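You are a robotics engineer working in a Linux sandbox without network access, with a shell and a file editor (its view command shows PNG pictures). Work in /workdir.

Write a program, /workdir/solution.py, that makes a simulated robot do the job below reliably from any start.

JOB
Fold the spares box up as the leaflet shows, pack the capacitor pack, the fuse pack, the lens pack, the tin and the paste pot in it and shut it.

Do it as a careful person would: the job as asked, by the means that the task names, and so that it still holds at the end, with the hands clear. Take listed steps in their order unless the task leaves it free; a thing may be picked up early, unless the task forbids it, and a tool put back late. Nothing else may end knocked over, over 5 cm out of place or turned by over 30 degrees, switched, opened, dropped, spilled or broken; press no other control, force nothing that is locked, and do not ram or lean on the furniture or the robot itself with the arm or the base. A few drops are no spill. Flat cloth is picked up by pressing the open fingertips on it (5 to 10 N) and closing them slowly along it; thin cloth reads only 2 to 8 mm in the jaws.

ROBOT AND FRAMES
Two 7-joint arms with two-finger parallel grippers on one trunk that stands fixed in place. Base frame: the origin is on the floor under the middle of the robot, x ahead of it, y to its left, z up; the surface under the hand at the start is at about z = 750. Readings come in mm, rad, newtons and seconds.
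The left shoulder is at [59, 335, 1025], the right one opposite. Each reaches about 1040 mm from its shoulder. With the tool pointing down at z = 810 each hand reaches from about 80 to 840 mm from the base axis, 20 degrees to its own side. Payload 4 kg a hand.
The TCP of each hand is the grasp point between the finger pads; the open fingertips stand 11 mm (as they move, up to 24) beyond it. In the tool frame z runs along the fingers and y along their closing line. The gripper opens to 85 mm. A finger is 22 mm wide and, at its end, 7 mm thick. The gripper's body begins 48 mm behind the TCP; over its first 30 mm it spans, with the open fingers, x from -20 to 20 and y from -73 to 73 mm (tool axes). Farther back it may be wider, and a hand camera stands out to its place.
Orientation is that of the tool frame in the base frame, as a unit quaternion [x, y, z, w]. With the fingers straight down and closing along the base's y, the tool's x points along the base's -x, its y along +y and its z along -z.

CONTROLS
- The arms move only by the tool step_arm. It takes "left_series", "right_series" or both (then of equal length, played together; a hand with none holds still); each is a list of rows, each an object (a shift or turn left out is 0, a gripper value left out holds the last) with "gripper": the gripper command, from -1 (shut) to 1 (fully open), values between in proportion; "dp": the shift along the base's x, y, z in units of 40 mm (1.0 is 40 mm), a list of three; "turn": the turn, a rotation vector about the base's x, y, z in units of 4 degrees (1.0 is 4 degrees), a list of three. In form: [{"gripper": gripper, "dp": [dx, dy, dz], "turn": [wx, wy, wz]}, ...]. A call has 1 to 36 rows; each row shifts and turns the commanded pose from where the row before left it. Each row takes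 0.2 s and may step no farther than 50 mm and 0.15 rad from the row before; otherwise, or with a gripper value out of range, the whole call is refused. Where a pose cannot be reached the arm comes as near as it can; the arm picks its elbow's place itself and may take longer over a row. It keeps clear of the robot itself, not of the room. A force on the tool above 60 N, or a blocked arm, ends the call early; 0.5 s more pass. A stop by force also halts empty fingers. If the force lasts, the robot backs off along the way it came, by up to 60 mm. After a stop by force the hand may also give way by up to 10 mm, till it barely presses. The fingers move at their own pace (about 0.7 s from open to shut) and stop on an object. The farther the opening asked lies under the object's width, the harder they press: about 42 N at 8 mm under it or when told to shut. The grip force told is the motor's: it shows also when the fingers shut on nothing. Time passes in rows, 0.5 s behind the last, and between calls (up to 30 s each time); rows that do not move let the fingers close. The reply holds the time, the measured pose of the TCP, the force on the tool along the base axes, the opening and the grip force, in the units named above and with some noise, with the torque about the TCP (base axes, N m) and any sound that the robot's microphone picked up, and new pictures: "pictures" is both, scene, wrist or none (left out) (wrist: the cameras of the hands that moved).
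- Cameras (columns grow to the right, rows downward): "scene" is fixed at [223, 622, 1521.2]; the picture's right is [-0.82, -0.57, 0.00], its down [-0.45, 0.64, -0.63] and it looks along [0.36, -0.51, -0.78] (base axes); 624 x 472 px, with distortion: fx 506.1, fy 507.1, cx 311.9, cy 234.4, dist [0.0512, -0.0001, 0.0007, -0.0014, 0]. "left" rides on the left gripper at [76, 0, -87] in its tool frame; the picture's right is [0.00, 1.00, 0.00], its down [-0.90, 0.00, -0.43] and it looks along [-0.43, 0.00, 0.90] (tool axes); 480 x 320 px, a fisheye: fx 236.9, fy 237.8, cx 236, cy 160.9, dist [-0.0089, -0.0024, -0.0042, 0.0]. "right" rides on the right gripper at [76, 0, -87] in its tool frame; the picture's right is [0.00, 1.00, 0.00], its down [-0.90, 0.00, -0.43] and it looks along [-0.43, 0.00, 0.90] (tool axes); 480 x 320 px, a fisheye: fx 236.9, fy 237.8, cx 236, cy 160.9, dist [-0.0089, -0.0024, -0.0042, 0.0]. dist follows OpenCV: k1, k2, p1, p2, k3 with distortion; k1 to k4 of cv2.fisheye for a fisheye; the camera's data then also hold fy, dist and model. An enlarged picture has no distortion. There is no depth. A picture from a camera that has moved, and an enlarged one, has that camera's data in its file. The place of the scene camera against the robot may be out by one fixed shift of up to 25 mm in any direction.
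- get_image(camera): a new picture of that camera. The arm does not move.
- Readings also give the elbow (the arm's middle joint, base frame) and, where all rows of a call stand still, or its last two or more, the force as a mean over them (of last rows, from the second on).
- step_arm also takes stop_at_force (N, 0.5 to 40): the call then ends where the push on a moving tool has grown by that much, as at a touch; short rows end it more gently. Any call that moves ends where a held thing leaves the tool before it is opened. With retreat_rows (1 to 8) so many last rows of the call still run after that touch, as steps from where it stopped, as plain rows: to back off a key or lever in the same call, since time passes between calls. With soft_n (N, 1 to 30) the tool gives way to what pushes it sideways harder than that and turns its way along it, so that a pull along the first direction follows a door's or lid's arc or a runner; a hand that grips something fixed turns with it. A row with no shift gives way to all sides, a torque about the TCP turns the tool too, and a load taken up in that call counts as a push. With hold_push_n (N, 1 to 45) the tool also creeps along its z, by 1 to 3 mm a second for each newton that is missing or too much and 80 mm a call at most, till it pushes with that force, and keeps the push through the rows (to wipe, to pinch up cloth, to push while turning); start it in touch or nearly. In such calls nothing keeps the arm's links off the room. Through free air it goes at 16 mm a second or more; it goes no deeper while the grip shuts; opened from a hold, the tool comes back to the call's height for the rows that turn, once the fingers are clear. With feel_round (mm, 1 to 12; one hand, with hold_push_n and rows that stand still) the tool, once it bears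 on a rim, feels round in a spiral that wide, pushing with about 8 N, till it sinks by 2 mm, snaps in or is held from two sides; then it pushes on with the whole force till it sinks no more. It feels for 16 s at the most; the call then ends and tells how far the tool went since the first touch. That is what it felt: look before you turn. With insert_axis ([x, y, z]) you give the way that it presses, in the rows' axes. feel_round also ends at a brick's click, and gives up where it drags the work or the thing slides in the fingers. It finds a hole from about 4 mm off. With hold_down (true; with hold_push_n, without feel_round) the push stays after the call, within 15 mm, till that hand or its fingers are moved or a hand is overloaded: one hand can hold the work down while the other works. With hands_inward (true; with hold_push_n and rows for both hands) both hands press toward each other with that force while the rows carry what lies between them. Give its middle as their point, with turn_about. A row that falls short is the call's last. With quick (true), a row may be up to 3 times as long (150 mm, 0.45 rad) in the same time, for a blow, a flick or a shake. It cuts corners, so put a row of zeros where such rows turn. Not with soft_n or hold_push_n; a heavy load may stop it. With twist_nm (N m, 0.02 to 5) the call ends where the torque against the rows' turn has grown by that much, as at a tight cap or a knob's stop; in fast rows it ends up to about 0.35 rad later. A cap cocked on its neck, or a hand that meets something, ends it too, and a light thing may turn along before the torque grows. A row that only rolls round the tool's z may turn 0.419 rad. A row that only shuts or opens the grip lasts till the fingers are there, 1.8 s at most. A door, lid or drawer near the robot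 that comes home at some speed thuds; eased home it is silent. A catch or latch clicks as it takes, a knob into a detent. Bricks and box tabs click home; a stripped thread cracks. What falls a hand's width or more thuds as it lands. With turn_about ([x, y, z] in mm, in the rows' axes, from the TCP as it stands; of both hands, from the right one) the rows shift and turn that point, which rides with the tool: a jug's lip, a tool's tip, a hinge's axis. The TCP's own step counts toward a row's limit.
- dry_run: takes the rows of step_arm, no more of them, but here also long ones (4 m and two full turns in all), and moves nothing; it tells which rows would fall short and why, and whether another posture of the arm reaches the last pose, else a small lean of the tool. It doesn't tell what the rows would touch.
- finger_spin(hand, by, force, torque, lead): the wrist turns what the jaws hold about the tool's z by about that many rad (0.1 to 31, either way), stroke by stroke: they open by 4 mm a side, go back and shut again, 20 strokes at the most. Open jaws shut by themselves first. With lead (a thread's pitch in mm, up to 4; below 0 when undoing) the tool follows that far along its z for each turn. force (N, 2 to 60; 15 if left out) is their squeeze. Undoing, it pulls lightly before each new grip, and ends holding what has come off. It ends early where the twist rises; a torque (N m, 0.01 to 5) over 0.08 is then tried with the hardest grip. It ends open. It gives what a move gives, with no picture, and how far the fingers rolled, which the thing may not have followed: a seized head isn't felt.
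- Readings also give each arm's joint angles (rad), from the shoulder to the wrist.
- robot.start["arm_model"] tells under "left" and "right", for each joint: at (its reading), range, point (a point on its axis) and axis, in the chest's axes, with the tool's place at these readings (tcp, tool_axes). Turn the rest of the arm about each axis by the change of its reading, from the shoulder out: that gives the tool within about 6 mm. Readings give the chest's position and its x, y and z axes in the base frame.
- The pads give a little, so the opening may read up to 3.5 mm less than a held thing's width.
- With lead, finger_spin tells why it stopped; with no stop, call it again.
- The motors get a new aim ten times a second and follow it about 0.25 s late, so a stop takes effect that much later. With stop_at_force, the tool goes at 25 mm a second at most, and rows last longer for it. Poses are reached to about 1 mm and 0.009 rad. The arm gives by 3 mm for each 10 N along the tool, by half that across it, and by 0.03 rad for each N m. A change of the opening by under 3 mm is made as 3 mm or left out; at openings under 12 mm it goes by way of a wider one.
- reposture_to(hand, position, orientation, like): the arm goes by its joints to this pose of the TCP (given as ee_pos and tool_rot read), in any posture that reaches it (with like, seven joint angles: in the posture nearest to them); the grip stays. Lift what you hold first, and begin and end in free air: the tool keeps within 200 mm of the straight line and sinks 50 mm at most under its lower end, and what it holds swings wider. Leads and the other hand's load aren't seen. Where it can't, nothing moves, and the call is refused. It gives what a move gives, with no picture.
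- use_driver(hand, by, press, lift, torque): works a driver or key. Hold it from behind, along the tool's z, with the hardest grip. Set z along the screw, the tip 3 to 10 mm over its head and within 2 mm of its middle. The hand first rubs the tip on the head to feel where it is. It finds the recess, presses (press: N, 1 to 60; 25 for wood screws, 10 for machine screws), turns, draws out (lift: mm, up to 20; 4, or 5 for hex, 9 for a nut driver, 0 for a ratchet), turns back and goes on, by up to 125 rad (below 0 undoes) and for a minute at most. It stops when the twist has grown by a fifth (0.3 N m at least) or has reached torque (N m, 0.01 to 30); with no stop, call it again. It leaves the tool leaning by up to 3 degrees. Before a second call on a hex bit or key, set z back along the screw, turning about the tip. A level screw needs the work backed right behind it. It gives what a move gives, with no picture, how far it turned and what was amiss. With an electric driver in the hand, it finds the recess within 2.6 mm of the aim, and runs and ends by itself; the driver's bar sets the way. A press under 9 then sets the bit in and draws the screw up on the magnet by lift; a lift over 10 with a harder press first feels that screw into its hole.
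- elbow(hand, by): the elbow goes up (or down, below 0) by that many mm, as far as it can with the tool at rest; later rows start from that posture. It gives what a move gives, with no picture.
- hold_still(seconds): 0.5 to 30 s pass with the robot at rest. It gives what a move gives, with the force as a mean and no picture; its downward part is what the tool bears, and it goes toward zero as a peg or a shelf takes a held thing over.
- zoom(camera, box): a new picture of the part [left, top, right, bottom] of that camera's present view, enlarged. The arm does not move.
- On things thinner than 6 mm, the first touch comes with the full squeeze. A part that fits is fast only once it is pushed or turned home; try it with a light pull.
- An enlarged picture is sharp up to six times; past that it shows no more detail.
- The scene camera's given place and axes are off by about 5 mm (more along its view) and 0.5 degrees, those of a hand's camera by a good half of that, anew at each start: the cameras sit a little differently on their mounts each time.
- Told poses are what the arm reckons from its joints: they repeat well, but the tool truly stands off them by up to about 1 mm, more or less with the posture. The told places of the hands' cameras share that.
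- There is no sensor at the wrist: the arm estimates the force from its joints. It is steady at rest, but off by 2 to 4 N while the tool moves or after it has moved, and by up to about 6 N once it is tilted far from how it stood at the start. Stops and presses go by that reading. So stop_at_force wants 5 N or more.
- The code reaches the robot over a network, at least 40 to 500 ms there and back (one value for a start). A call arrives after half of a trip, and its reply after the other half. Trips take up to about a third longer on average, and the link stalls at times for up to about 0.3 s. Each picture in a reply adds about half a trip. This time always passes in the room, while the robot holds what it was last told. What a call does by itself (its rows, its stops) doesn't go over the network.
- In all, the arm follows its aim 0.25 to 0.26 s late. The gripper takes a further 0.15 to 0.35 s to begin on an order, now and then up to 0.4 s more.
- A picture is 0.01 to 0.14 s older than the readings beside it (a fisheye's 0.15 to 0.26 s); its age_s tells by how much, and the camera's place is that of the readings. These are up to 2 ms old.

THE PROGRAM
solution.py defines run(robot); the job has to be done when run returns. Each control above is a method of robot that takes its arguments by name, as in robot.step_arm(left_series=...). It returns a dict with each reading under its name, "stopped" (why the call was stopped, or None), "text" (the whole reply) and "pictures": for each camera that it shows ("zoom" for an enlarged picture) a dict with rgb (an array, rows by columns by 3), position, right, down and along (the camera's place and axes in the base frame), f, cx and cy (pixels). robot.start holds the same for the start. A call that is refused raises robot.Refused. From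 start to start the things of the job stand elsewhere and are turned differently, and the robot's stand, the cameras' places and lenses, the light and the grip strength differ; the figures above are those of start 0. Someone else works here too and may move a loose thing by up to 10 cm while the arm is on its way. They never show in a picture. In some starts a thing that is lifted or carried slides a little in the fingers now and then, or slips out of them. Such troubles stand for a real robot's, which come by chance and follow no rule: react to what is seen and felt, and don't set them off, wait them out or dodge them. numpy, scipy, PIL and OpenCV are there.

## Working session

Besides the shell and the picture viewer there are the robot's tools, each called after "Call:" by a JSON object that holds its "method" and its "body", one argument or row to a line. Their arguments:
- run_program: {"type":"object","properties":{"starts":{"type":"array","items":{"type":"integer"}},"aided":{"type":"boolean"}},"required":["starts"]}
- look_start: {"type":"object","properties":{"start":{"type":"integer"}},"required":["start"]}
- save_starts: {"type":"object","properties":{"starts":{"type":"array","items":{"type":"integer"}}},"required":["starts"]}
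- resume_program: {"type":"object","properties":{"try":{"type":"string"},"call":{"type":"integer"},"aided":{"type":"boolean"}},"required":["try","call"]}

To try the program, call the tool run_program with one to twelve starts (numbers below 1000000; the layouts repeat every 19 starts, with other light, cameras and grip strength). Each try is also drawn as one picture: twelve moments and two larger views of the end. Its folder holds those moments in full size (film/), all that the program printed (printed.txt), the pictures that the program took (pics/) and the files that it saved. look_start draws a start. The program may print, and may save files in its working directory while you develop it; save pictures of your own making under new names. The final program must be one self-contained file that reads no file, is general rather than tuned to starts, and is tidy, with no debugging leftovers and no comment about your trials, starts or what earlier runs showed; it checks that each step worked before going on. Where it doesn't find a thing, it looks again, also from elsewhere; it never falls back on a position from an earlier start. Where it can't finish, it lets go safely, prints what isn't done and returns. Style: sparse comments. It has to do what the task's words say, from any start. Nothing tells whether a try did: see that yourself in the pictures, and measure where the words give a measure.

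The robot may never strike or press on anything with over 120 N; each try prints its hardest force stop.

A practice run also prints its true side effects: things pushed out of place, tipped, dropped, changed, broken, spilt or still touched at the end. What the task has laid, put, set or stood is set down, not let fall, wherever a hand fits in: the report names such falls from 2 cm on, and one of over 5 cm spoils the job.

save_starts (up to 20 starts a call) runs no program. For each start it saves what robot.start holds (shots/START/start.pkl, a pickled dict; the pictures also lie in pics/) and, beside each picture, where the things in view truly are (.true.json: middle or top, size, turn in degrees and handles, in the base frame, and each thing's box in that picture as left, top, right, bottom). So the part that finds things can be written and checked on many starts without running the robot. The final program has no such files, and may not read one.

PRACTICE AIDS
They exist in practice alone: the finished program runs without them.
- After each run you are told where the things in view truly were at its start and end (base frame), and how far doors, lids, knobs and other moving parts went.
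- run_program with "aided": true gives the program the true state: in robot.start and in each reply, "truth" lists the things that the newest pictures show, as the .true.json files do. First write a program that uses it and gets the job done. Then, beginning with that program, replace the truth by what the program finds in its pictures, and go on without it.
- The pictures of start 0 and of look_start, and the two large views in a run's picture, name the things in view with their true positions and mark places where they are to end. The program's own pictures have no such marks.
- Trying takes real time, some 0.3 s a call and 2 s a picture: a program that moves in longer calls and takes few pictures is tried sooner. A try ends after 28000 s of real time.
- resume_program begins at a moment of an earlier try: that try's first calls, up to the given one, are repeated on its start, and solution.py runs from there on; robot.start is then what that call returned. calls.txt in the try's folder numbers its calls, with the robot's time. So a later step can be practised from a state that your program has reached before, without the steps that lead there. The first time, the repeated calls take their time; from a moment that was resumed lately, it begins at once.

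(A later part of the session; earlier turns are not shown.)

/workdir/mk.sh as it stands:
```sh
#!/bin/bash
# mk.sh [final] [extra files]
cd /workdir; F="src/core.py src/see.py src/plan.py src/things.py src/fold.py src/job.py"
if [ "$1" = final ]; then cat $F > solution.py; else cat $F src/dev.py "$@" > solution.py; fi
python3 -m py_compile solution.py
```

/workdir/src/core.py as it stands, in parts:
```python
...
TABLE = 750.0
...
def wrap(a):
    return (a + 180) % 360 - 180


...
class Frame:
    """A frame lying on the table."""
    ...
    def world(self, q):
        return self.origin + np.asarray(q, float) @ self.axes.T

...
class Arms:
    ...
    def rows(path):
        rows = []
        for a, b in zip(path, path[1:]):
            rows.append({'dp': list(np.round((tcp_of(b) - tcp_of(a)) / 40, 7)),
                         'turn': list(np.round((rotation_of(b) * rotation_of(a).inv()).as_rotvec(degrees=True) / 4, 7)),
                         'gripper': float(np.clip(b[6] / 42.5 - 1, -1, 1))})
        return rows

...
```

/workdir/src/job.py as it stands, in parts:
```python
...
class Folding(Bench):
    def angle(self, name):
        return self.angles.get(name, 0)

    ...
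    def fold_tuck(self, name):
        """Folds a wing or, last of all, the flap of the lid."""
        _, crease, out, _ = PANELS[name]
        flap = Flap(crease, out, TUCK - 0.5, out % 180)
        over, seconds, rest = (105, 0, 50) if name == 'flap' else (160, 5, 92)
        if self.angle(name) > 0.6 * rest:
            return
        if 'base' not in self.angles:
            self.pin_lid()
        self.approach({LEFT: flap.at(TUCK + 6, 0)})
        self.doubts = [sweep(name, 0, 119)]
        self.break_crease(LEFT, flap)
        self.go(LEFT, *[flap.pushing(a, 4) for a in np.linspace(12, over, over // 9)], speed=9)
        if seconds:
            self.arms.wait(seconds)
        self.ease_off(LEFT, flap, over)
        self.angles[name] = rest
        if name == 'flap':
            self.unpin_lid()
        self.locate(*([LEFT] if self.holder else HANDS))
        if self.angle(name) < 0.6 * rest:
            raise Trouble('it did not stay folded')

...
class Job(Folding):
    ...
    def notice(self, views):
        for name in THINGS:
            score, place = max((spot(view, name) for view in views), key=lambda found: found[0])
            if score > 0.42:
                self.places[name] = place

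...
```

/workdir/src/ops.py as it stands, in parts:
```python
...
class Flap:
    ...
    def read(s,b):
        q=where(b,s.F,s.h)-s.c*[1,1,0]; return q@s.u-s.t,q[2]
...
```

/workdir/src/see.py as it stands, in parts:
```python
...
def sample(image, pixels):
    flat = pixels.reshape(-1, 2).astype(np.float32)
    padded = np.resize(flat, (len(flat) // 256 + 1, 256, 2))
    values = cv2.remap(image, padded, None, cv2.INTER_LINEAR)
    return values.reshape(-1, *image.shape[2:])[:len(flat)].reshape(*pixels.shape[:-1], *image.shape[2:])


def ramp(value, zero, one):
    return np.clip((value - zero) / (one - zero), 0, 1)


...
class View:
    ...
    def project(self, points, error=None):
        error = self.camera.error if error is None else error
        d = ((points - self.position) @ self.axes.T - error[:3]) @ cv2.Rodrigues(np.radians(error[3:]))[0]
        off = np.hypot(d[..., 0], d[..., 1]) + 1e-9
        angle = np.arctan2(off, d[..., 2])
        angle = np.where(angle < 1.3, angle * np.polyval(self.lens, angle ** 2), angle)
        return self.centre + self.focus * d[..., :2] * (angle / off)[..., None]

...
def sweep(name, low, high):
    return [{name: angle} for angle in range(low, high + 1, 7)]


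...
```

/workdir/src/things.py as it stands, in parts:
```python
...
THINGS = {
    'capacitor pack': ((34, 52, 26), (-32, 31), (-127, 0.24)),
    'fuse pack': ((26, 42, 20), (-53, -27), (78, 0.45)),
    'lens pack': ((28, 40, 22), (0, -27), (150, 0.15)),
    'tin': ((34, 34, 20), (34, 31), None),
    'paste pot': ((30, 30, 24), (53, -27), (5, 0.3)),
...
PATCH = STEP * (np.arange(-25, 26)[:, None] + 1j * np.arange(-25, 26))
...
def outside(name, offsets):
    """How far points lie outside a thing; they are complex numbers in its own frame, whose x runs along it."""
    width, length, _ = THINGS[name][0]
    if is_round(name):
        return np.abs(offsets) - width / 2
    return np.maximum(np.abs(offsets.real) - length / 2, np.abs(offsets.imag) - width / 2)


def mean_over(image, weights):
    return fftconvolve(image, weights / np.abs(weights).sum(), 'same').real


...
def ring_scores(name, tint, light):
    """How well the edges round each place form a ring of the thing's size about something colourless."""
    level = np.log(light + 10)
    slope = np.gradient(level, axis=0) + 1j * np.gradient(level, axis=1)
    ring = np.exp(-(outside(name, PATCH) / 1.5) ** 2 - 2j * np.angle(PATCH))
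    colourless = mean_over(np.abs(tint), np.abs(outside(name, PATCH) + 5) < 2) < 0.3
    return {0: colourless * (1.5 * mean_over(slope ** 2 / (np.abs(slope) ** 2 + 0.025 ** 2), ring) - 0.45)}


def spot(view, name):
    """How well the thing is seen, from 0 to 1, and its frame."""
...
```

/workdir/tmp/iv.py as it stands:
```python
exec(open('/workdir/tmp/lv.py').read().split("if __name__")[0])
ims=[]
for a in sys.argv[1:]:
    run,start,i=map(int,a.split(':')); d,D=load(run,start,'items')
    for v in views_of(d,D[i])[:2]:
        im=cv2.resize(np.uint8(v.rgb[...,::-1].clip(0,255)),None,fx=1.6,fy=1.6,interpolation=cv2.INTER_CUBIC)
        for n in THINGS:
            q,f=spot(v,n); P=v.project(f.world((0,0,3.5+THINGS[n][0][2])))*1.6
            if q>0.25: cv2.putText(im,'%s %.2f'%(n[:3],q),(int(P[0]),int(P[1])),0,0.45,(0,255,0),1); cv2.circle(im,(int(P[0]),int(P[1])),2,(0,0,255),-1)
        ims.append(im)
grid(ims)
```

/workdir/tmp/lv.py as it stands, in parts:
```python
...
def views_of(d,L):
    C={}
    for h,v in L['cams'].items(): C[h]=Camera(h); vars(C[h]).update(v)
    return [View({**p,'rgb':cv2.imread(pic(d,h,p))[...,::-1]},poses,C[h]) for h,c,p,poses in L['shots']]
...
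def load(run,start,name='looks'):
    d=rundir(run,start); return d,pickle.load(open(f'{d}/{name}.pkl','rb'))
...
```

```bash
cd /workdir && ls runs | tr '\n' ' ' | cut -c1-1500; echo; nproc; cat > tmp/ds.py <<'EOF'
exec(open('/workdir/tmp/lv.py').read().split("if __name__")[0])
import multiprocessing as mp
def cases():
    out=[]
    for d in sorted(glob.glob('runs/04[2-9]_start*')+glob.glob('runs/0[5-9]?_start*')):
        if os.path.exists(d+'/items.pkl'):
            D=pickle.load(open(d+'/items.pkl','rb'))
            out+=[(d,i) for i in range(len(D))]
    return out
def evaluate(case,names=THINGS):
    d,i=case; L=pickle.load(open(d+'/items.pkl','rb'))[i]; rows=[]
    for k,v in enumerate(views_of(d,L)):
        for n in names:
            q,f=spot(v,n); t=L['truth'].get(n)
            if t is None: rows.append((d,i,k,n,q,np.nan,False,v.position[2]-TABLE,np.nan)); continue
            e=np.linalg.norm(f.origin[:2]-t['centre'][:2])
            P=np.array([[t['centre'][0]+a,t['centre'][1]+b,775.] for a in (-20,20) for b in (-20,20)])
            vis=sample(v.clear,v.project(P)).min()>.9 and np.abs(v.position[:2]-t['centre'][:2]).max()<260
            rows.append((d,i,k,n,q,e,vis,v.position[2]-TABLE,wrap(2*(f.yaw-t['yaw']))/2))
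    return rows
def summary(rows,names=THINGS):
    for n in names:
        R=[r for r in rows if r[3]==n]
        hit=np.array([r[4] for r in R if r[6] and r[5]<10]); miss=[r for r in R if r[6] and r[5]>=10]
        false=sorted([r for r in R if not r[5]<15],key=lambda r:-r[4])
        print('%-15s hits %d pct(0,1,5,50) %s  miss %d  false top %s  err95 %.1f yaw95 %.0f'%(n,len(hit),np.round(np.percentile(hit,[0,1,5,50]),2).tolist(),len(miss),['%.2f'%r[4] for r in false[:6]],np.percentile([r[5] for r in R if r[6] and r[5]<10],95),np.percentile([abs(r[8]) for r in R if r[6] and r[5]<10],95)))
        print('     weakest',[(r[0][5:],r[1],r[2],round(r[4],2)) for r in sorted([r for r in R if r[6] and r[5]<10],key=lambda r:r[4])[:4]])
        print('     false  ',[(r[0][5:],r[1],r[2]) for r in false[:4]],' miss',[(r[0][5:],r[1],r[2],round(r[4],2)) for r in miss[:4]])
if __name__=='__main__':
    C=cases(); print(len(C))
    with mp.Pool() as p: rows=sum(p.map(evaluate,C),[])
    pickle.dump(rows,open('tmp/rows.pkl','wb')); summary(rows)
EOF
time OMP_NUM_THREADS=1 python3 tmp/ds.py
```

```text
002_start0 003_start3 004_start2 005_start16 006_start16 007_start16 008_start16 009_start16 010_start16 011_start16 012_start1 013_start13 014_start13 015_start13 016_start9 017_start9 019_start28 019_start47 019_start9 020_start28 020_start47 020_start9 021_start9 022_start9 023_start9 024_start9 025_start9 026_start9 027_start9 028_start9 029_start9 030_start9 031_start9 032_start9 033_start9 034_start9 035_start9 036_start9 037_start9 038_start9 039_start9 040_start11 040_start12 040_start17 040_start2 040_start23 040_start39 041_start11 041_start12 041_start2 041_start9 042_start0 042_start12 042_start16 042_start5 042_start9 043_start9 044_start9 045_start9 046_start1 046_start10 046_start11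 046_start13 046_start2 046_start3 046_start4 046_start6 046_start7 046_start8 047_start1 048_start14 048_start15 048_start17 048_start18 048_start29 048_start4 048_start6 048_start7 sol_042.py sol_046.py sol_048.py 

2
253
capacitor pack  hits 164 pct(0,1,5,50) [0.52, 0.53, 0.63, 0.71]  miss 0  false top ['0.39', '0.36', '0.33', '0.31', '0.28', '0.23']  err95 3.1 yaw95 3
     weakest [('048_start14', 4, 0, np.float64(0.52)), ('048_start14', 10, 0, np.float64(0.53)), ('048_start14', 7, 0, np.float64(0.53)), ('048_start14', 13, 0, np.float64(0.54))]
     false   [('046_start1', 0, 0), ('046_start2', 0, 1), ('048_start17', 0, 1), ('046_start3', 0, 0)]  miss []
fuse pack       hits 150 pct(0,1,5,50) [0.23, 0.26, 0.35, 0.77]  miss 0  false top ['0.41', '0.33', '0.31', '0.29', '0.29', '0.28']  err95 3.8 yaw95 3
     weakest [('048_start14', 8, 0, np.float64(0.23)), ('048_start14', 14, 0, np.float64(0.26)), ('048_start14', 11, 0, np.float64(0.26)), ('048_start14', 5, 0, np.float64(0.27))]
     false   [('046_start1', 4, 1), ('046_start1', 0, 1), ('046_start1', 1, 0), ('048_start14', 10, 0)]  miss []
lens pack       hits 131 pct(0,1,5,50) [0.71, 0.72, 0.76, 0.85]  miss 0  false top ['0.39', '0.39', '0.39', '0.38', '0.38', '0.38']  err95 2.5 yaw95 3
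     weakest [('048_start17', 0, 1, np.float64(0.71)), ('048_start29', 1, 0, np.float64(0.71)), ('042_start16', 0, 1, np.float64(0.73)), ('042_start0', 0, 1, np.float64(0.75))]
     false   [('042_start12', 8, 0), ('046_start3', 8, 0), ('048_start15', 9, 0), ('048_start4', 8, 0)]  miss []
tin             hits 148 pct(0,1,5,50) [0.51, 0.61, 0.71, 0.95]  miss 0  false top ['0.58', '0.48', '0.45', '0.41', '0.40', '0.39']  err95 2.2 yaw95 87
     weakest [('048_start15', 9, 0, np.float64(0.51)), ('048_start4', 8, 0, np.float64(0.59)), ('042_start16', 8, 0, np.float64(0.63)), ('042_start12', 8, 0, np.float64(0.65))]
     false   [('042_start0', 6, 0), ('046_start8', 4, 0), ('048_start17', 9, 0), ('046_start3', 9, 0)]  miss []
paste pot       hits 155 pct(0,1,5,50) [0.59, 0.62, 0.7, 0.86]  miss 0  false top ['0.39', '0.39', '0.38', '0.38', '0.38', '0.36']  err95 2.5 yaw95 6
     weakest [('042_start0', 6, 0, np.float64(0.59)), ('046_start11', 1, 0, np.float64(0.62)), ('042_start12', 6, 0, np.float64(0.63)), ('048_start14', 1, 0, np.float64(0.65))]
     false   [('046_start10', 6, 0), ('048_start7', 8, 0), ('048_start15', 0, 0), ('046_start3', 4, 0)]  miss []
real	1m54.480s
user	3m13.964s
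sys	0m25.559s
```

```bash
cd /workdir && python3 - <<'EOF'
import pickle,numpy as np
rows=pickle.load(open('tmp/rows.pkl','rb'))
for n in ('tin','fuse pack'):
    for r in sorted([r for r in rows if r[3]==n and not r[5]<15],key=lambda r:-r[4])[:5]: print(n,r[0][5:],r[1],r[2],'%.2f e%.0f vis%d z%.0f'%r[4:8])
import collections
by=collections.defaultdict(list)
for r in rows:
    if r[3]=='fuse pack' and r[6] and r[5]<10: by[r[0][5:]].append(round(float(r[4]),2))
for k,v in by.items(): print(k,min(v),max(v))
EOF
python3 tmp/iv.py 42:0:6 46:8:4 48:17:9 48:14:8
```

```text
tin 042_start0 6 0 0.58 e117 vis0 z203
tin 046_start8 4 0 0.48 e115 vis0 z204
tin 048_start17 9 0 0.45 e359 vis0 z182
tin 046_start3 9 0 0.41 e245 vis0 z182
tin 046_start2 7 0 0.40 e67 vis0 z181
fuse pack 046_start1 4 1 0.41 e23 vis0 z280
fuse pack 046_start1 0 1 0.33 e25 vis0 z278
fuse pack 046_start1 1 0 0.31 e355 vis0 z279
fuse pack 048_start14 10 0 0.29 e299 vis0 z282
fuse pack 048_start4 2 0 0.29 e348 vis0 z203
042_start0 0.36 0.84
042_start12 0.5 0.9
042_start16 0.38 0.87
042_start5 0.56 0.85
046_start1 0.39 0.81
046_start10 0.38 0.85
046_start11 0.34 0.8
046_start13 0.59 0.87
046_start2 0.35 0.85
046_start3 0.51 0.86
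046_start6 0.4 0.84
046_start8 0.52 0.85
048_start14 0.23 0.39
048_start15 0.54 0.83
048_start17 0.33 0.88
048_start18 0.55 0.82
048_start29 0.35 0.84
048_start4 0.41 0.83
048_start6 0.4 0.85
048_start7 0.51 0.86
```

View /workdir/tmp/a.png

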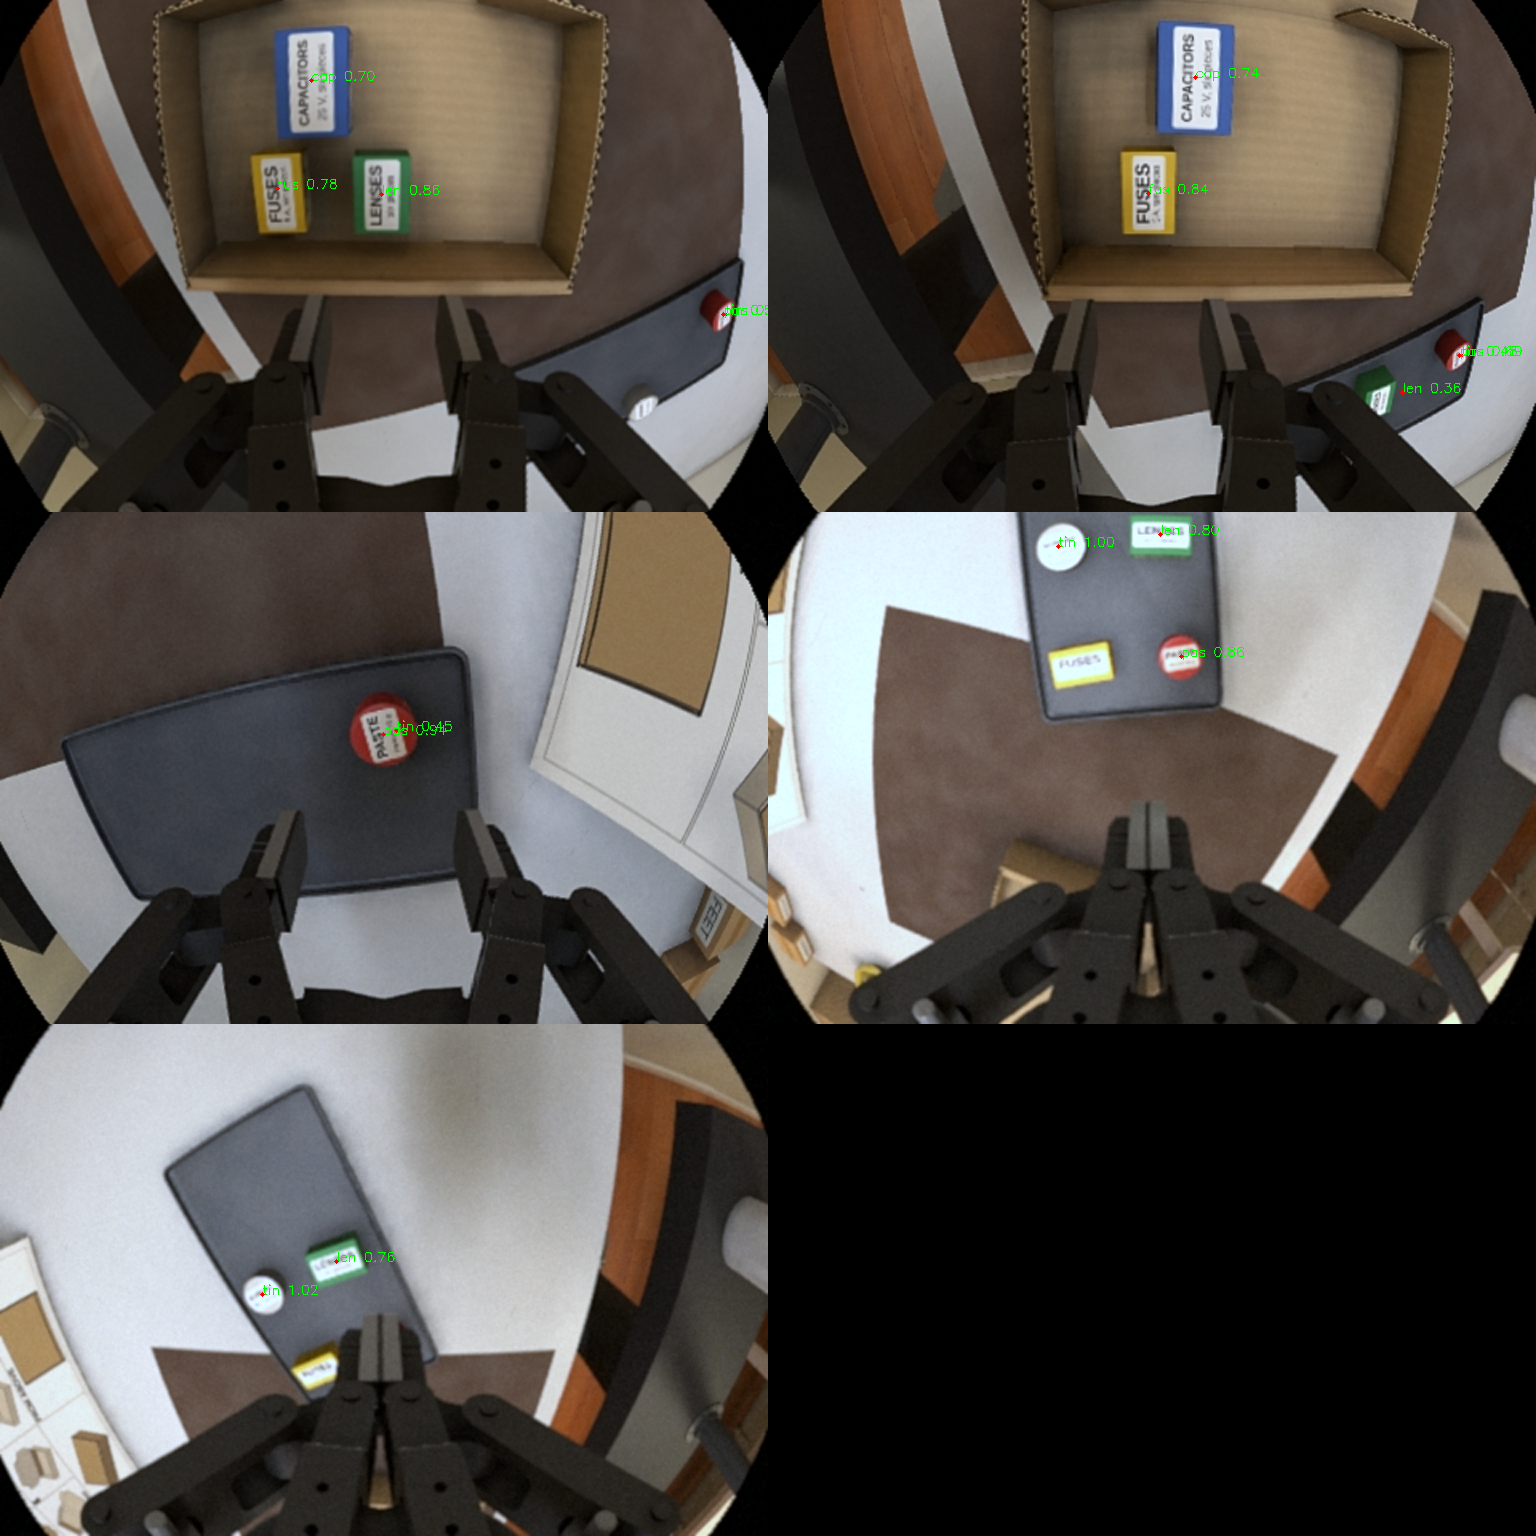

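```bash
cd /workdir && cat > tmp/hue.py <<'EOF'
exec(open('/workdir/tmp/ds.py').read().split("if __name__")[0])
def st(case):
    d,i=case; L=pickle.load(open(d+'/items.pkl','rb'))[i]; out=[]
    for v in views_of(d,L):
        t=L['truth'].get('fuse pack')
        if t is None: continue
        F=Frame(*t['centre'][:2],t['yaw']); q,f=spot(v,'fuse pack')
        if np.linalg.norm(f.origin-F.origin)>8: continue
        own=PATCH.ravel(); P=f.world(np.c_[own.real,own.imag,np.full(len(own),23.5)]); px=v.project(P)
        tint=sample(v.red,px)+1j*sample(v.yellow,px); b=outside('fuse pack',own); lab=np.maximum(np.abs(own.real)-16.8,np.abs(own.imag)-7)
        fr=tint[(b<-0.5)&(lab>1.5)]; la=tint[lab<-1]; ou=tint[(b>2.5)&(b<6)]
        c=(v.red+1j*v.yellow)[(v.card>.9)&(v.clear>0)]
        out.append((d[5:],i,round(v.position[2]-TABLE),q,np.median(np.angle(fr,deg=True)),*np.percentile(np.abs(fr),[10,50]),np.median(np.abs(la)),np.median(np.abs(ou)),*(np.percentile(np.angle(c,deg=True),[50,95]) if len(c) else (0,0)),*(np.percentile(np.abs(c),[50,95]) if len(c) else (0,0))))
    return out
if __name__=='__main__':
    C=[c for c in cases() if c[1] in (0,3,4)]
    with mp.Pool() as p: rows=sum(p.map(st,C),[])
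    print('run i z q | hue s10 s50 | label out | cardhue50 95 s50 s95')
    last=None
    for r in rows:
        if (r[0],r[2]>250)!=last: print('%-12s %d %d %.2f | %.0f %.2f %.2f | %.2f %.2f | %.0f %.0f %.2f %.2f'%r)
        last=(r[0],r[2]>250)
EOF
OMP_NUM_THREADS=1 python3 tmp/hue.py
```

```text
Traceback (most recent call last):
  File "/workdir/tmp/hue.py", line 1, in <module>
    exec(open('/workdir/tmp/ds.py').read().split("if __name__")[0])
    ~~~~^^^^^^^^^^^^^^^^^^^^^^^^^^^^^^^^^^^^^^^^^^^^^^^^^^^^^^^^^^^
  File "<string>", line 1
    exec(open('/workdir/tmp/lv.py').read().split("
                                                 ^
SyntaxError: unterminated string literal (detected at line 1)
```

```bash
cd /workdir && sed -i '1s/.*/exec(open("\/workdir\/tmp\/ds.py").read().rsplit("if __name__",1)[0])/' tmp/hue.py && OMP_NUM_THREADS=1 python3 tmp/hue.py
```

```text
run i z q | hue s10 s50 | label out | cardhue50 95 s50 s95
042_start0   0 281 0.36 | 80 0.23 0.53 | 0.06 0.20 | 60 77 0.27 0.49
042_start0   3 182 0.84 | 79 0.69 1.25 | 0.07 0.08 | 62 75 0.43 0.74
042_start12  0 281 0.77 | 81 0.42 0.73 | 0.05 0.09 | 59 80 0.39 0.63
042_start12  3 182 0.90 | 80 0.78 0.99 | 0.02 0.08 | 61 73 0.43 0.50
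042_start16  0 281 0.42 | 82 0.42 0.58 | 0.05 0.10 | 64 75 0.23 0.47
042_start16  3 182 0.87 | 81 0.89 1.21 | 0.02 0.08 | 58 78 0.38 0.70
042_start5   0 280 0.71 | 80 0.31 0.74 | 0.06 0.13 | 59 80 0.41 0.74
042_start5   3 182 0.85 | 79 0.68 1.05 | 0.01 0.12 | 75 78 0.51 0.77
046_start1   0 278 0.49 | 78 0.32 0.61 | 0.06 0.12 | 62 78 0.26 0.62
046_start1   3 179 0.39 | 80 0.26 0.57 | 0.05 0.10 | 77 80 0.49 0.72
046_start1   4 281 0.49 | 78 0.37 0.61 | 0.06 0.12 | 62 78 0.26 0.61
046_start10  0 279 0.53 | 81 0.29 0.65 | 0.05 0.09 | 61 80 0.27 0.58
046_start10  3 182 0.85 | 79 0.77 1.00 | 0.02 0.08 | 59 76 0.45 0.66
046_start11  0 280 0.52 | 78 0.34 0.61 | 0.02 0.09 | 61 78 0.40 0.61
046_start11  3 182 0.80 | 80 0.41 0.98 | 0.02 0.08 | 61 71 0.32 0.51
046_start13  0 281 0.62 | 79 0.36 0.72 | 0.02 0.11 | 60 79 0.44 0.72
046_start13  3 181 0.86 | 80 0.64 1.17 | 0.01 0.08 | 76 78 0.53 0.75
046_start2   0 280 0.52 | 80 0.35 0.67 | 0.04 0.17 | 63 76 0.35 0.53
046_start2   3 182 0.85 | 81 0.69 1.00 | 0.02 0.11 | 77 80 0.53 0.76
046_start3   0 280 0.73 | 85 0.33 0.72 | 0.07 0.08 | 58 62 0.42 0.59
046_start3   3 182 0.85 | 80 0.66 1.18 | 0.05 0.05 | 75 78 0.49 0.77
046_start6   0 280 0.66 | 78 0.44 0.74 | 0.02 0.07 | 63 76 0.28 0.64
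046_start6   3 183 0.84 | 80 0.46 1.11 | 0.02 0.08 | 72 78 0.42 0.75
046_start8   0 278 0.58 | 80 0.28 0.72 | 0.05 0.12 | 60 79 0.27 0.58
046_start8   3 182 0.85 | 80 0.50 1.24 | 0.02 0.08 | 67 77 0.40 0.75
048_start14  0 279 0.38 | 91 0.20 0.53 | 0.11 0.10 | 62 66 0.26 0.44
048_start15  0 280 0.71 | 78 0.42 0.86 | 0.03 0.07 | 58 76 0.44 0.62
048_start15  4 182 0.83 | 80 0.54 1.12 | 0.01 0.07 | 75 78 0.53 0.77
048_start17  0 279 0.33 | 82 0.15 0.46 | 0.07 0.18 | 65 78 0.23 0.47
048_start17  3 182 0.88 | 79 0.81 1.16 | 0.06 0.11 | 60 74 0.39 0.63
048_start18  0 281 0.62 | 79 0.46 0.76 | 0.02 0.08 | 63 77 0.27 0.58
048_start18  3 183 0.82 | 80 0.60 1.12 | 0.01 0.08 | 75 78 0.50 0.75
048_start29  0 279 0.54 | 79 0.37 0.61 | 0.05 0.11 | 60 78 0.27 0.58
048_start29  3 182 0.84 | 79 0.71 1.08 | 0.02 0.09 | 59 74 0.45 0.53
048_start4   0 280 0.41 | 84 0.34 0.56 | 0.08 0.09 | 57 64 0.29 0.35
048_start4   3 182 0.82 | 81 0.60 1.02 | 0.06 0.08 | 60 77 0.43 0.59
048_start6   0 280 0.65 | 78 0.38 0.74 | 0.01 0.06 | 63 76 0.28 0.63
048_start6   3 182 0.85 | 80 0.62 1.08 | 0.02 0.08 | 72 77 0.43 0.75
048_start7   0 281 0.54 | 89 0.34 0.64 | 0.09 0.29 | 60 65 0.26 0.40
048_start7   3 182 0.83 | 81 0.49 1.10 | 0.02 0.12 | 61 76 0.36 0.45
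```

```bash
cd /workdir && cat > tmp/ex1.py <<'EOF'
exec(open("/workdir/tmp/ds.py").read().rsplit("if __name__",1)[0])
N='fuse pack'
def variant(lo,hi,mode,hue=80):
    def frame_scores(name,tint):
        (width, length, _), _, _ = THINGS[name]
        colour = (ramp(np.abs(wrap(np.angle(tint, deg=True) - hue)), 38, 22) * ramp(np.abs(tint), lo, hi)).astype(np.float32)
        scores={}
        conv=lambda k: cv2.filter2D(colour,-1,k.astype(np.float32))
        for yaw in range(0,180,6):
            own = PATCH * np.exp(-1j * np.radians(yaw)); beyond = outside(name, own)
            label = np.maximum(np.abs(own.real) - 0.4 * length, np.abs(own.imag) - 0.27 * width)
            fr,la,ou=ramp(beyond, 0.5, -1) * ramp(label, 0.5, 2.5),ramp(label, 0, -1),ramp(beyond, 1, 2.5) * ramp(beyond, 7, 5)
            neg=-0.8*la/la.sum()-0.4*ou/ou.sum()
            if mode==0: scores[yaw]=conv(fr/fr.sum()+neg)
            else:
                a=own.real/length+1j*own.imag/width
                parts=[fr*(np.abs(np.angle(a*1j**k,deg=True))<45) for k in range(4)]
                S=np.array([conv(p/p.sum()+neg) for p in parts])
                scores[yaw]=S.min(0) if mode==1 else 0.5*S.min(0)+0.5*S.mean(0)
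        return scores
    return frame_scores
def run1(a):
    global frame_scores
    frame_scores=variant(*a[1]); return evaluate(a[0],[N])
if __name__=='__main__':
    C=cases()
    for V in eval(sys.argv[1]):
        with mp.Pool() as p: rows=sum(p.map(run1,[(c,V) for c in C]),[])
        print(V); summary(rows,[N])
EOF
sed -i 's/round(r\[4\],2)/round(float(r[4]),2)/g' tmp/ds.py; time OMP_NUM_THREADS=1 python3 tmp/ex1.py "[(0.2,0.5,0),(0.2,0.5,1),(0.2,0.5,2)]"
```

```text
(0.2, 0.5, 0)
fuse pack       hits 150 pct(0,1,5,50) [0.58, 0.61, 0.65, 0.73]  miss 0  false top ['0.39', '0.38', '0.38', '0.38', '0.38', '0.38']  err95 2.7 yaw95 3
     weakest [('046_start2', 0, 1, 0.58), ('048_start29', 11, 0, 0.61), ('048_start17', 0, 1, 0.61), ('048_start14', 1, 0, 0.62)]
     false   [('046_start1', 4, 1), ('048_start14', 3, 0), ('048_start14', 6, 0), ('048_start14', 12, 0)]  miss []
(0.2, 0.5, 1)
fuse pack       hits 150 pct(0,1,5,50) [0.26, 0.29, 0.39, 0.56]  miss 0  false top ['0.11', '0.10', '0.10', '0.09', '0.09', '0.08']  err95 2.5 yaw95 4
     weakest [('046_start2', 0, 1, 0.26), ('048_start17', 0, 1, 0.26), ('048_start14', 8, 0, 0.33), ('042_start16', 0, 1, 0.33)]
     false   [('048_start29', 2, 0), ('048_start14', 10, 1), ('048_start14', 8, 1), ('042_start12', 9, 0)]  miss []
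(0.2, 0.5, 2)
fuse pack       hits 150 pct(0,1,5,50) [0.38, 0.42, 0.5, 0.62]  miss 0  false top ['0.16', '0.16', '0.16', '0.16', '0.16', '0.16']  err95 2.2 yaw95 3
     weakest [('046_start2', 0, 1, 0.38), ('048_start17', 0, 1, 0.39), ('042_start16', 0, 1, 0.44), ('048_start14', 1, 0, 0.48)]
     false   [('048_start14', 3, 0), ('048_start14', 6, 0), ('048_start14', 9, 0), ('048_start14', 12, 0)]  miss []
real	6m40.656s
user	12m45.722s
sys	0m18.900s
```

```bash
cd /workdir && python3 - <<'EOF'
import re
p='src/things.py'; s=open(p).read()
s=s.replace("(78, 0.45)","(80, 0.22)")
s=s.replace("colourless = mean_over(np.abs(tint), np.abs(outside(name, PATCH) + 5) < 2) < 0.3","colourless = ramp(mean_over(np.abs(tint), np.abs(outside(name, PATCH) + 5) < 2), 0.3, 0.16)")
open(p,'w').write(s)
EOF
time OMP_NUM_THREADS=1 python3 tmp/ds.py
```

```text
253
capacitor pack  hits 164 pct(0,1,5,50) [0.52, 0.53, 0.63, 0.71]  miss 0  false top ['0.39', '0.36', '0.33', '0.31', '0.28', '0.23']  err95 3.1 yaw95 3
     weakest [('048_start14', 4, 0, 0.52), ('048_start14', 10, 0, 0.53), ('048_start14', 7, 0, 0.53), ('048_start14', 13, 0, 0.54)]
     false   [('046_start1', 0, 0), ('046_start2', 0, 1), ('048_start17', 0, 1), ('046_start3', 0, 0)]  miss []
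fuse pack       hits 150 pct(0,1,5,50) [0.6, 0.62, 0.65, 0.74]  miss 0  false top ['0.40', '0.38', '0.38', '0.38', '0.38', '0.38']  err95 2.7 yaw95 3
     weakest [('048_start29', 11, 0, 0.6), ('046_start2', 0, 1, 0.61), ('048_start29', 6, 0, 0.63), ('048_start17', 0, 1, 0.63)]
     false   [('046_start1', 4, 1), ('048_start14', 3, 0), ('048_start14', 6, 0), ('048_start14', 9, 0)]  miss []
lens pack       hits 131 pct(0,1,5,50) [0.71, 0.72, 0.76, 0.85]  miss 0  false top ['0.39', '0.39', '0.39', '0.38', '0.38', '0.38']  err95 2.5 yaw95 3
     weakest [('048_start17', 0, 1, 0.71), ('048_start29', 1, 0, 0.71), ('042_start16', 0, 1, 0.73), ('042_start0', 0, 1, 0.75)]
     false   [('042_start12', 8, 0), ('046_start3', 8, 0), ('048_start15', 9, 0), ('048_start4', 8, 0)]  miss []
tin             hits 148 pct(0,1,5,50) [0.51, 0.61, 0.71, 0.95]  miss 0  false top ['0.40', '0.35', '0.33', '0.32', '0.30', '0.28']  err95 2.2 yaw95 87
     weakest [('048_start15', 9, 0, 0.51), ('048_start4', 8, 0, 0.59), ('042_start16', 8, 0, 0.63), ('042_start12', 8, 0, 0.65)]
     false   [('046_start2', 7, 0), ('046_start6', 2, 0), ('048_start6', 2, 0), ('042_start0', 10, 0)]  miss []
paste pot       hits 155 pct(0,1,5,50) [0.59, 0.62, 0.7, 0.86]  miss 0  false top ['0.39', '0.39', '0.38', '0.38', '0.38', '0.36']  err95 2.5 yaw95 6
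     weakest [('042_start0', 6, 0, 0.59), ('046_start11', 1, 0, 0.62), ('042_start12', 6, 0, 0.63), ('048_start14', 1, 0, 0.65)]
     false   [('046_start10', 6, 0), ('048_start7', 8, 0), ('048_start15', 0, 0), ('046_start3', 4, 0)]  miss []
real	1m53.822s
user	3m16.900s
sys	0m26.469s
```

```bash
cd /workdir && grep -n -B8 -A14 "did not stay folded" runs/048_start15/out.txt | cut -c1-220
```

```text
47-   #26 c216 l q0.94 mv [1.1 0.1] 0.3 err [-0.4  0.2] -0.1 iw 100/92 (0.1s)
48-   #27 c228 l q0.92,0.87 mv [ 0.6 -0.5] -0.2 err [ 0.5 -1.3] -0.3 iw 100/92 w- 91/92 (0.3s)
49-fold_tuck[('wing', 1)] s14 c228 t417 at [449. 139.] -16
50-   #28 c231 l q0.98 mv [0.4 1.3] 0.0 err [1. 0.] -0.3  (0.2s)
51-   #29 c243 l q0.94,0.97 mv [-0.7 -0.6] -0.5 err [ 0.2 -0.6] -0.8 w+ 92/90 (0.3s)
52-fold_tuck['flap'] s15 c243 t447 at [448. 140.] -17
53-   #30 c247 l q0.85 mv [-0.3  1.5] 0.4 err [-0.1  0.9] -0.4 iw 100/92 (0.2s)
54-   #31 c262 lr q0.93,0.91 mv [ 1.1 -2.9] 0.4 err [ 1.  -0.5] 0.3 b 0 wt 80/87 iw 100/92 l 7/2 f 22/50 (0.6s)
55:  TROUBLE c262: it did not stay folded
56-  ELBOW c268 right 81->66
57-  ELBOW c277 left 79->57
58-   #32 c280 lrl q0.94 mv [-0.1  0.7] -0.2 err [0.6 0.4] -0.2 wt 80/87 f 22/50 (1.2s)
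59-fold_tuck['flap'] s15 c280 t517 at [449. 139.] -16
60-   #33 c284 rl q0.74 mv [-3.3  0.8] -0.7 err [-2.4  1. ] -0.5 wt 80/87 f 22/50 (0.2s)
61-   #34 c293 l q0.93,0.93 mv [ 1.3 -0.6] 0.6 err [-1.4 -0.1] -0.2 b 28/30 iw 100/92 l 0/2 f 22/50 (0.3s)
62-   #35 c296 l q0.60,0.53 mv [-2.6  0.7] -1.2 err [-3.9  0.6] -1.5 iw 100/92 f 22/50 (0.4s)
63-   #36 c311 lr q0.91,0.92 mv [ 5.3 -1.8] 1.4 err [ 1.5 -1.1] 0.2 b 0 wt 80/87 iw 100/92 l 7/2 f 48/54 (0.4s)
64-pack['capacitor pack'] s16 c311 t576 at [449. 138.] -16
65-   i0 c318 cap 0.76 -1,2 | fus 0.71 1,0 | len 0.85 -0,2 | tin 1.00 1,1 | pas 0.84 1,0
66-   i1 c321 cap 0.80 -1,3 | fus 0.54 1,0 | len 0.72 1,0 | tin 0.98 0,1 | pas 0.79 1,0
67-   i2 c324 cap 0.81 -0,3 | fus 0.65 0,1 | len 0.34 18,19 | tin 0.94 -0,0 | pas 0.83 0,-0
68-   #37 c331 lr q0.90 mv [1.3 3.1] 0.8 err [2.7 2. ] 1.1 wt 80/87 iw 100/92 f 48/54 (0.2s)
69-   i3 c339 cap 0.63 1,2 | fus 0.28  | len 0.00  | tin 0.05  | pas 0.03 
```

```bash
cd /workdir && python3 tmp/lv.py 48:15:31 48:15:31:t; grep -h " f [0-9]*/" runs/04[68]_start*/out.txt | grep "lr q" | sed 's/.* f /f /' | cut -d' ' -f2 | tr '\n' ' '
```

```text
51/51 86/85 50/50 86/85 47/49 86/86 38/49 38/49 38/49 38/49 38/49 38/49 38/49 86/86 48/49 86/86 47/49 86/84 40/48 40/48 40/48 40/48 40/48 40/48 40/48 86/82 42/49 42/49 42/49 42/49 42/49 42/49 42/49 86/86 54/50 22/50 48/54 48/54 48/54 48/54 48/54 48/54 48/54 86/87 50/51 86/84 45/50 86/85 50/49 86/85 42/48 42/48 42/48 42/48 42/48 42/48 42/48 86/86 45/49 86/87 49/50 86/85 
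```

View /workdir/tmp/a.png

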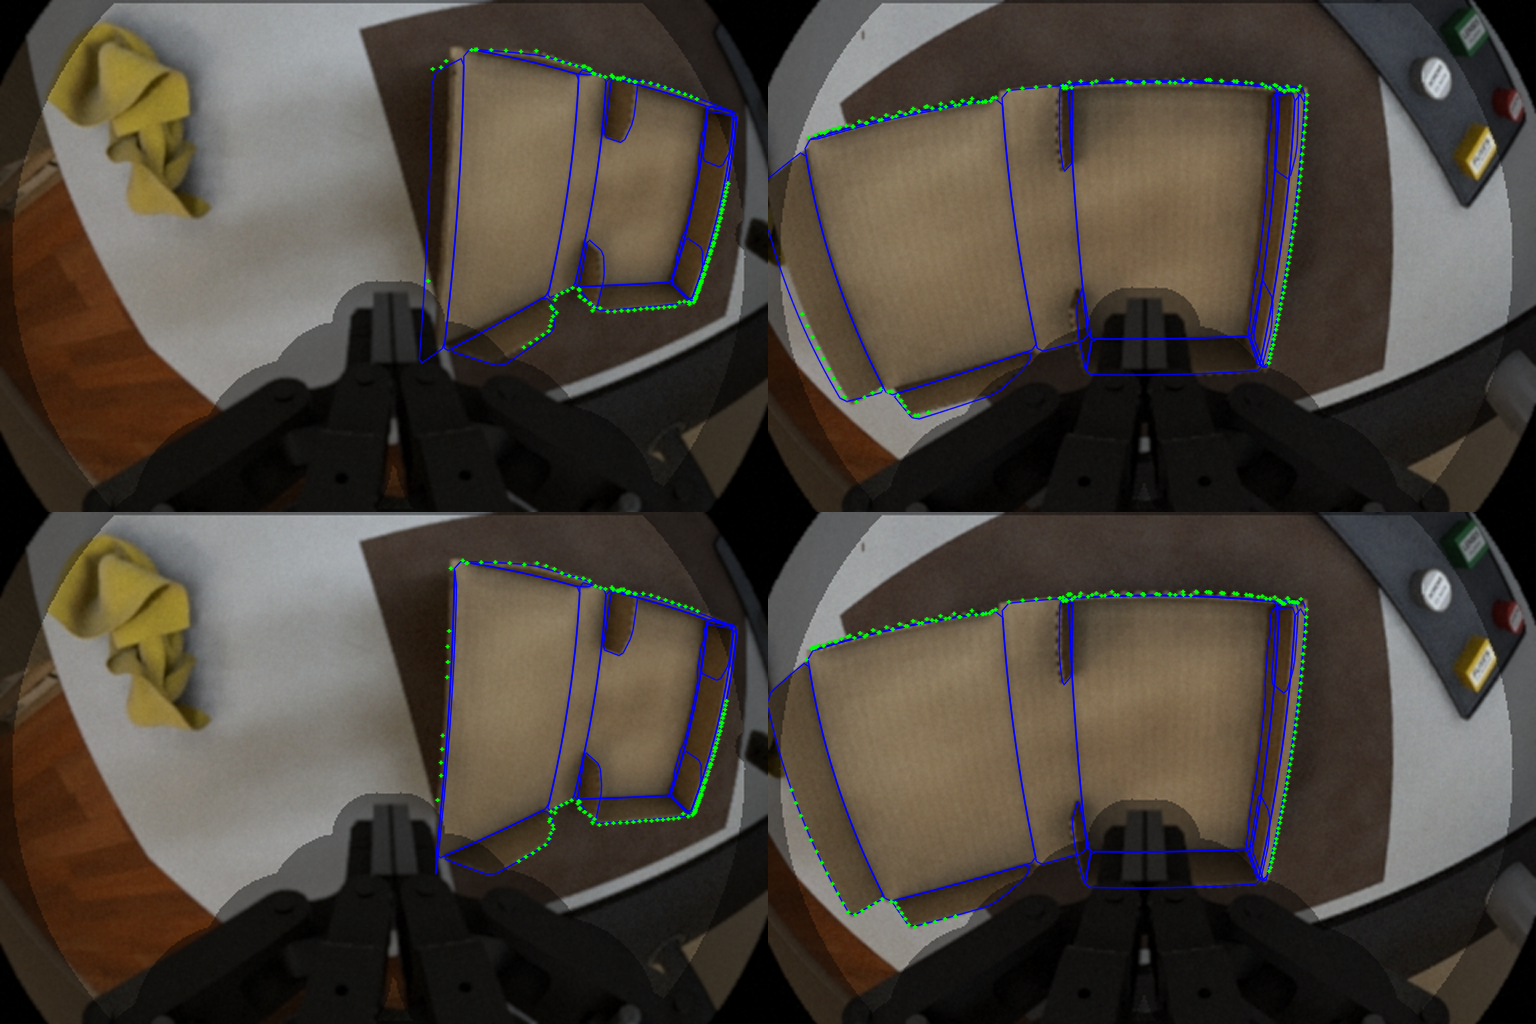

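```bash
cd /workdir && python3 - <<'EOF'
p='src/job.py'; s=open(p).read()
s=s.replace("""        self.doubts = [sweep(name, 0, 119)]
""","""        self.doubts = [sweep(name, 0, 7) + sweep(name, 49 if name == 'flap' else 14, 119)]
""")
s=s.replace("if score > 0.42:","if score > 0.45:")
open(p,'w').write(s)
EOF
./mk.sh; cat tmp/tr.sh
```

```text
#!/bin/bash
# tr.sh run : troubles and notable notes by start
for d in /workdir/runs/$(printf %03d $1)_start*; do echo "== ${d##*_} $(grep -E '^[a-z_]+.* s[0-9]+ c' $d/out.txt | sed -n 6p | sed 's/.* at //')"
awk '/^[a-z]/{step=$1} /TROUBLE|CLEAR|leant|stopped|thud|crack|EASE -[0-9][0-9]/{print "  " step, $0}' $d/out.txt | grep -v "stop_at_force\|push .*grew\|touch" | sed "s/; the commanded pose is now the measured one//" | tr -s ' ' | cut -c1-${2:-170} | head -${3:-8}; done
```

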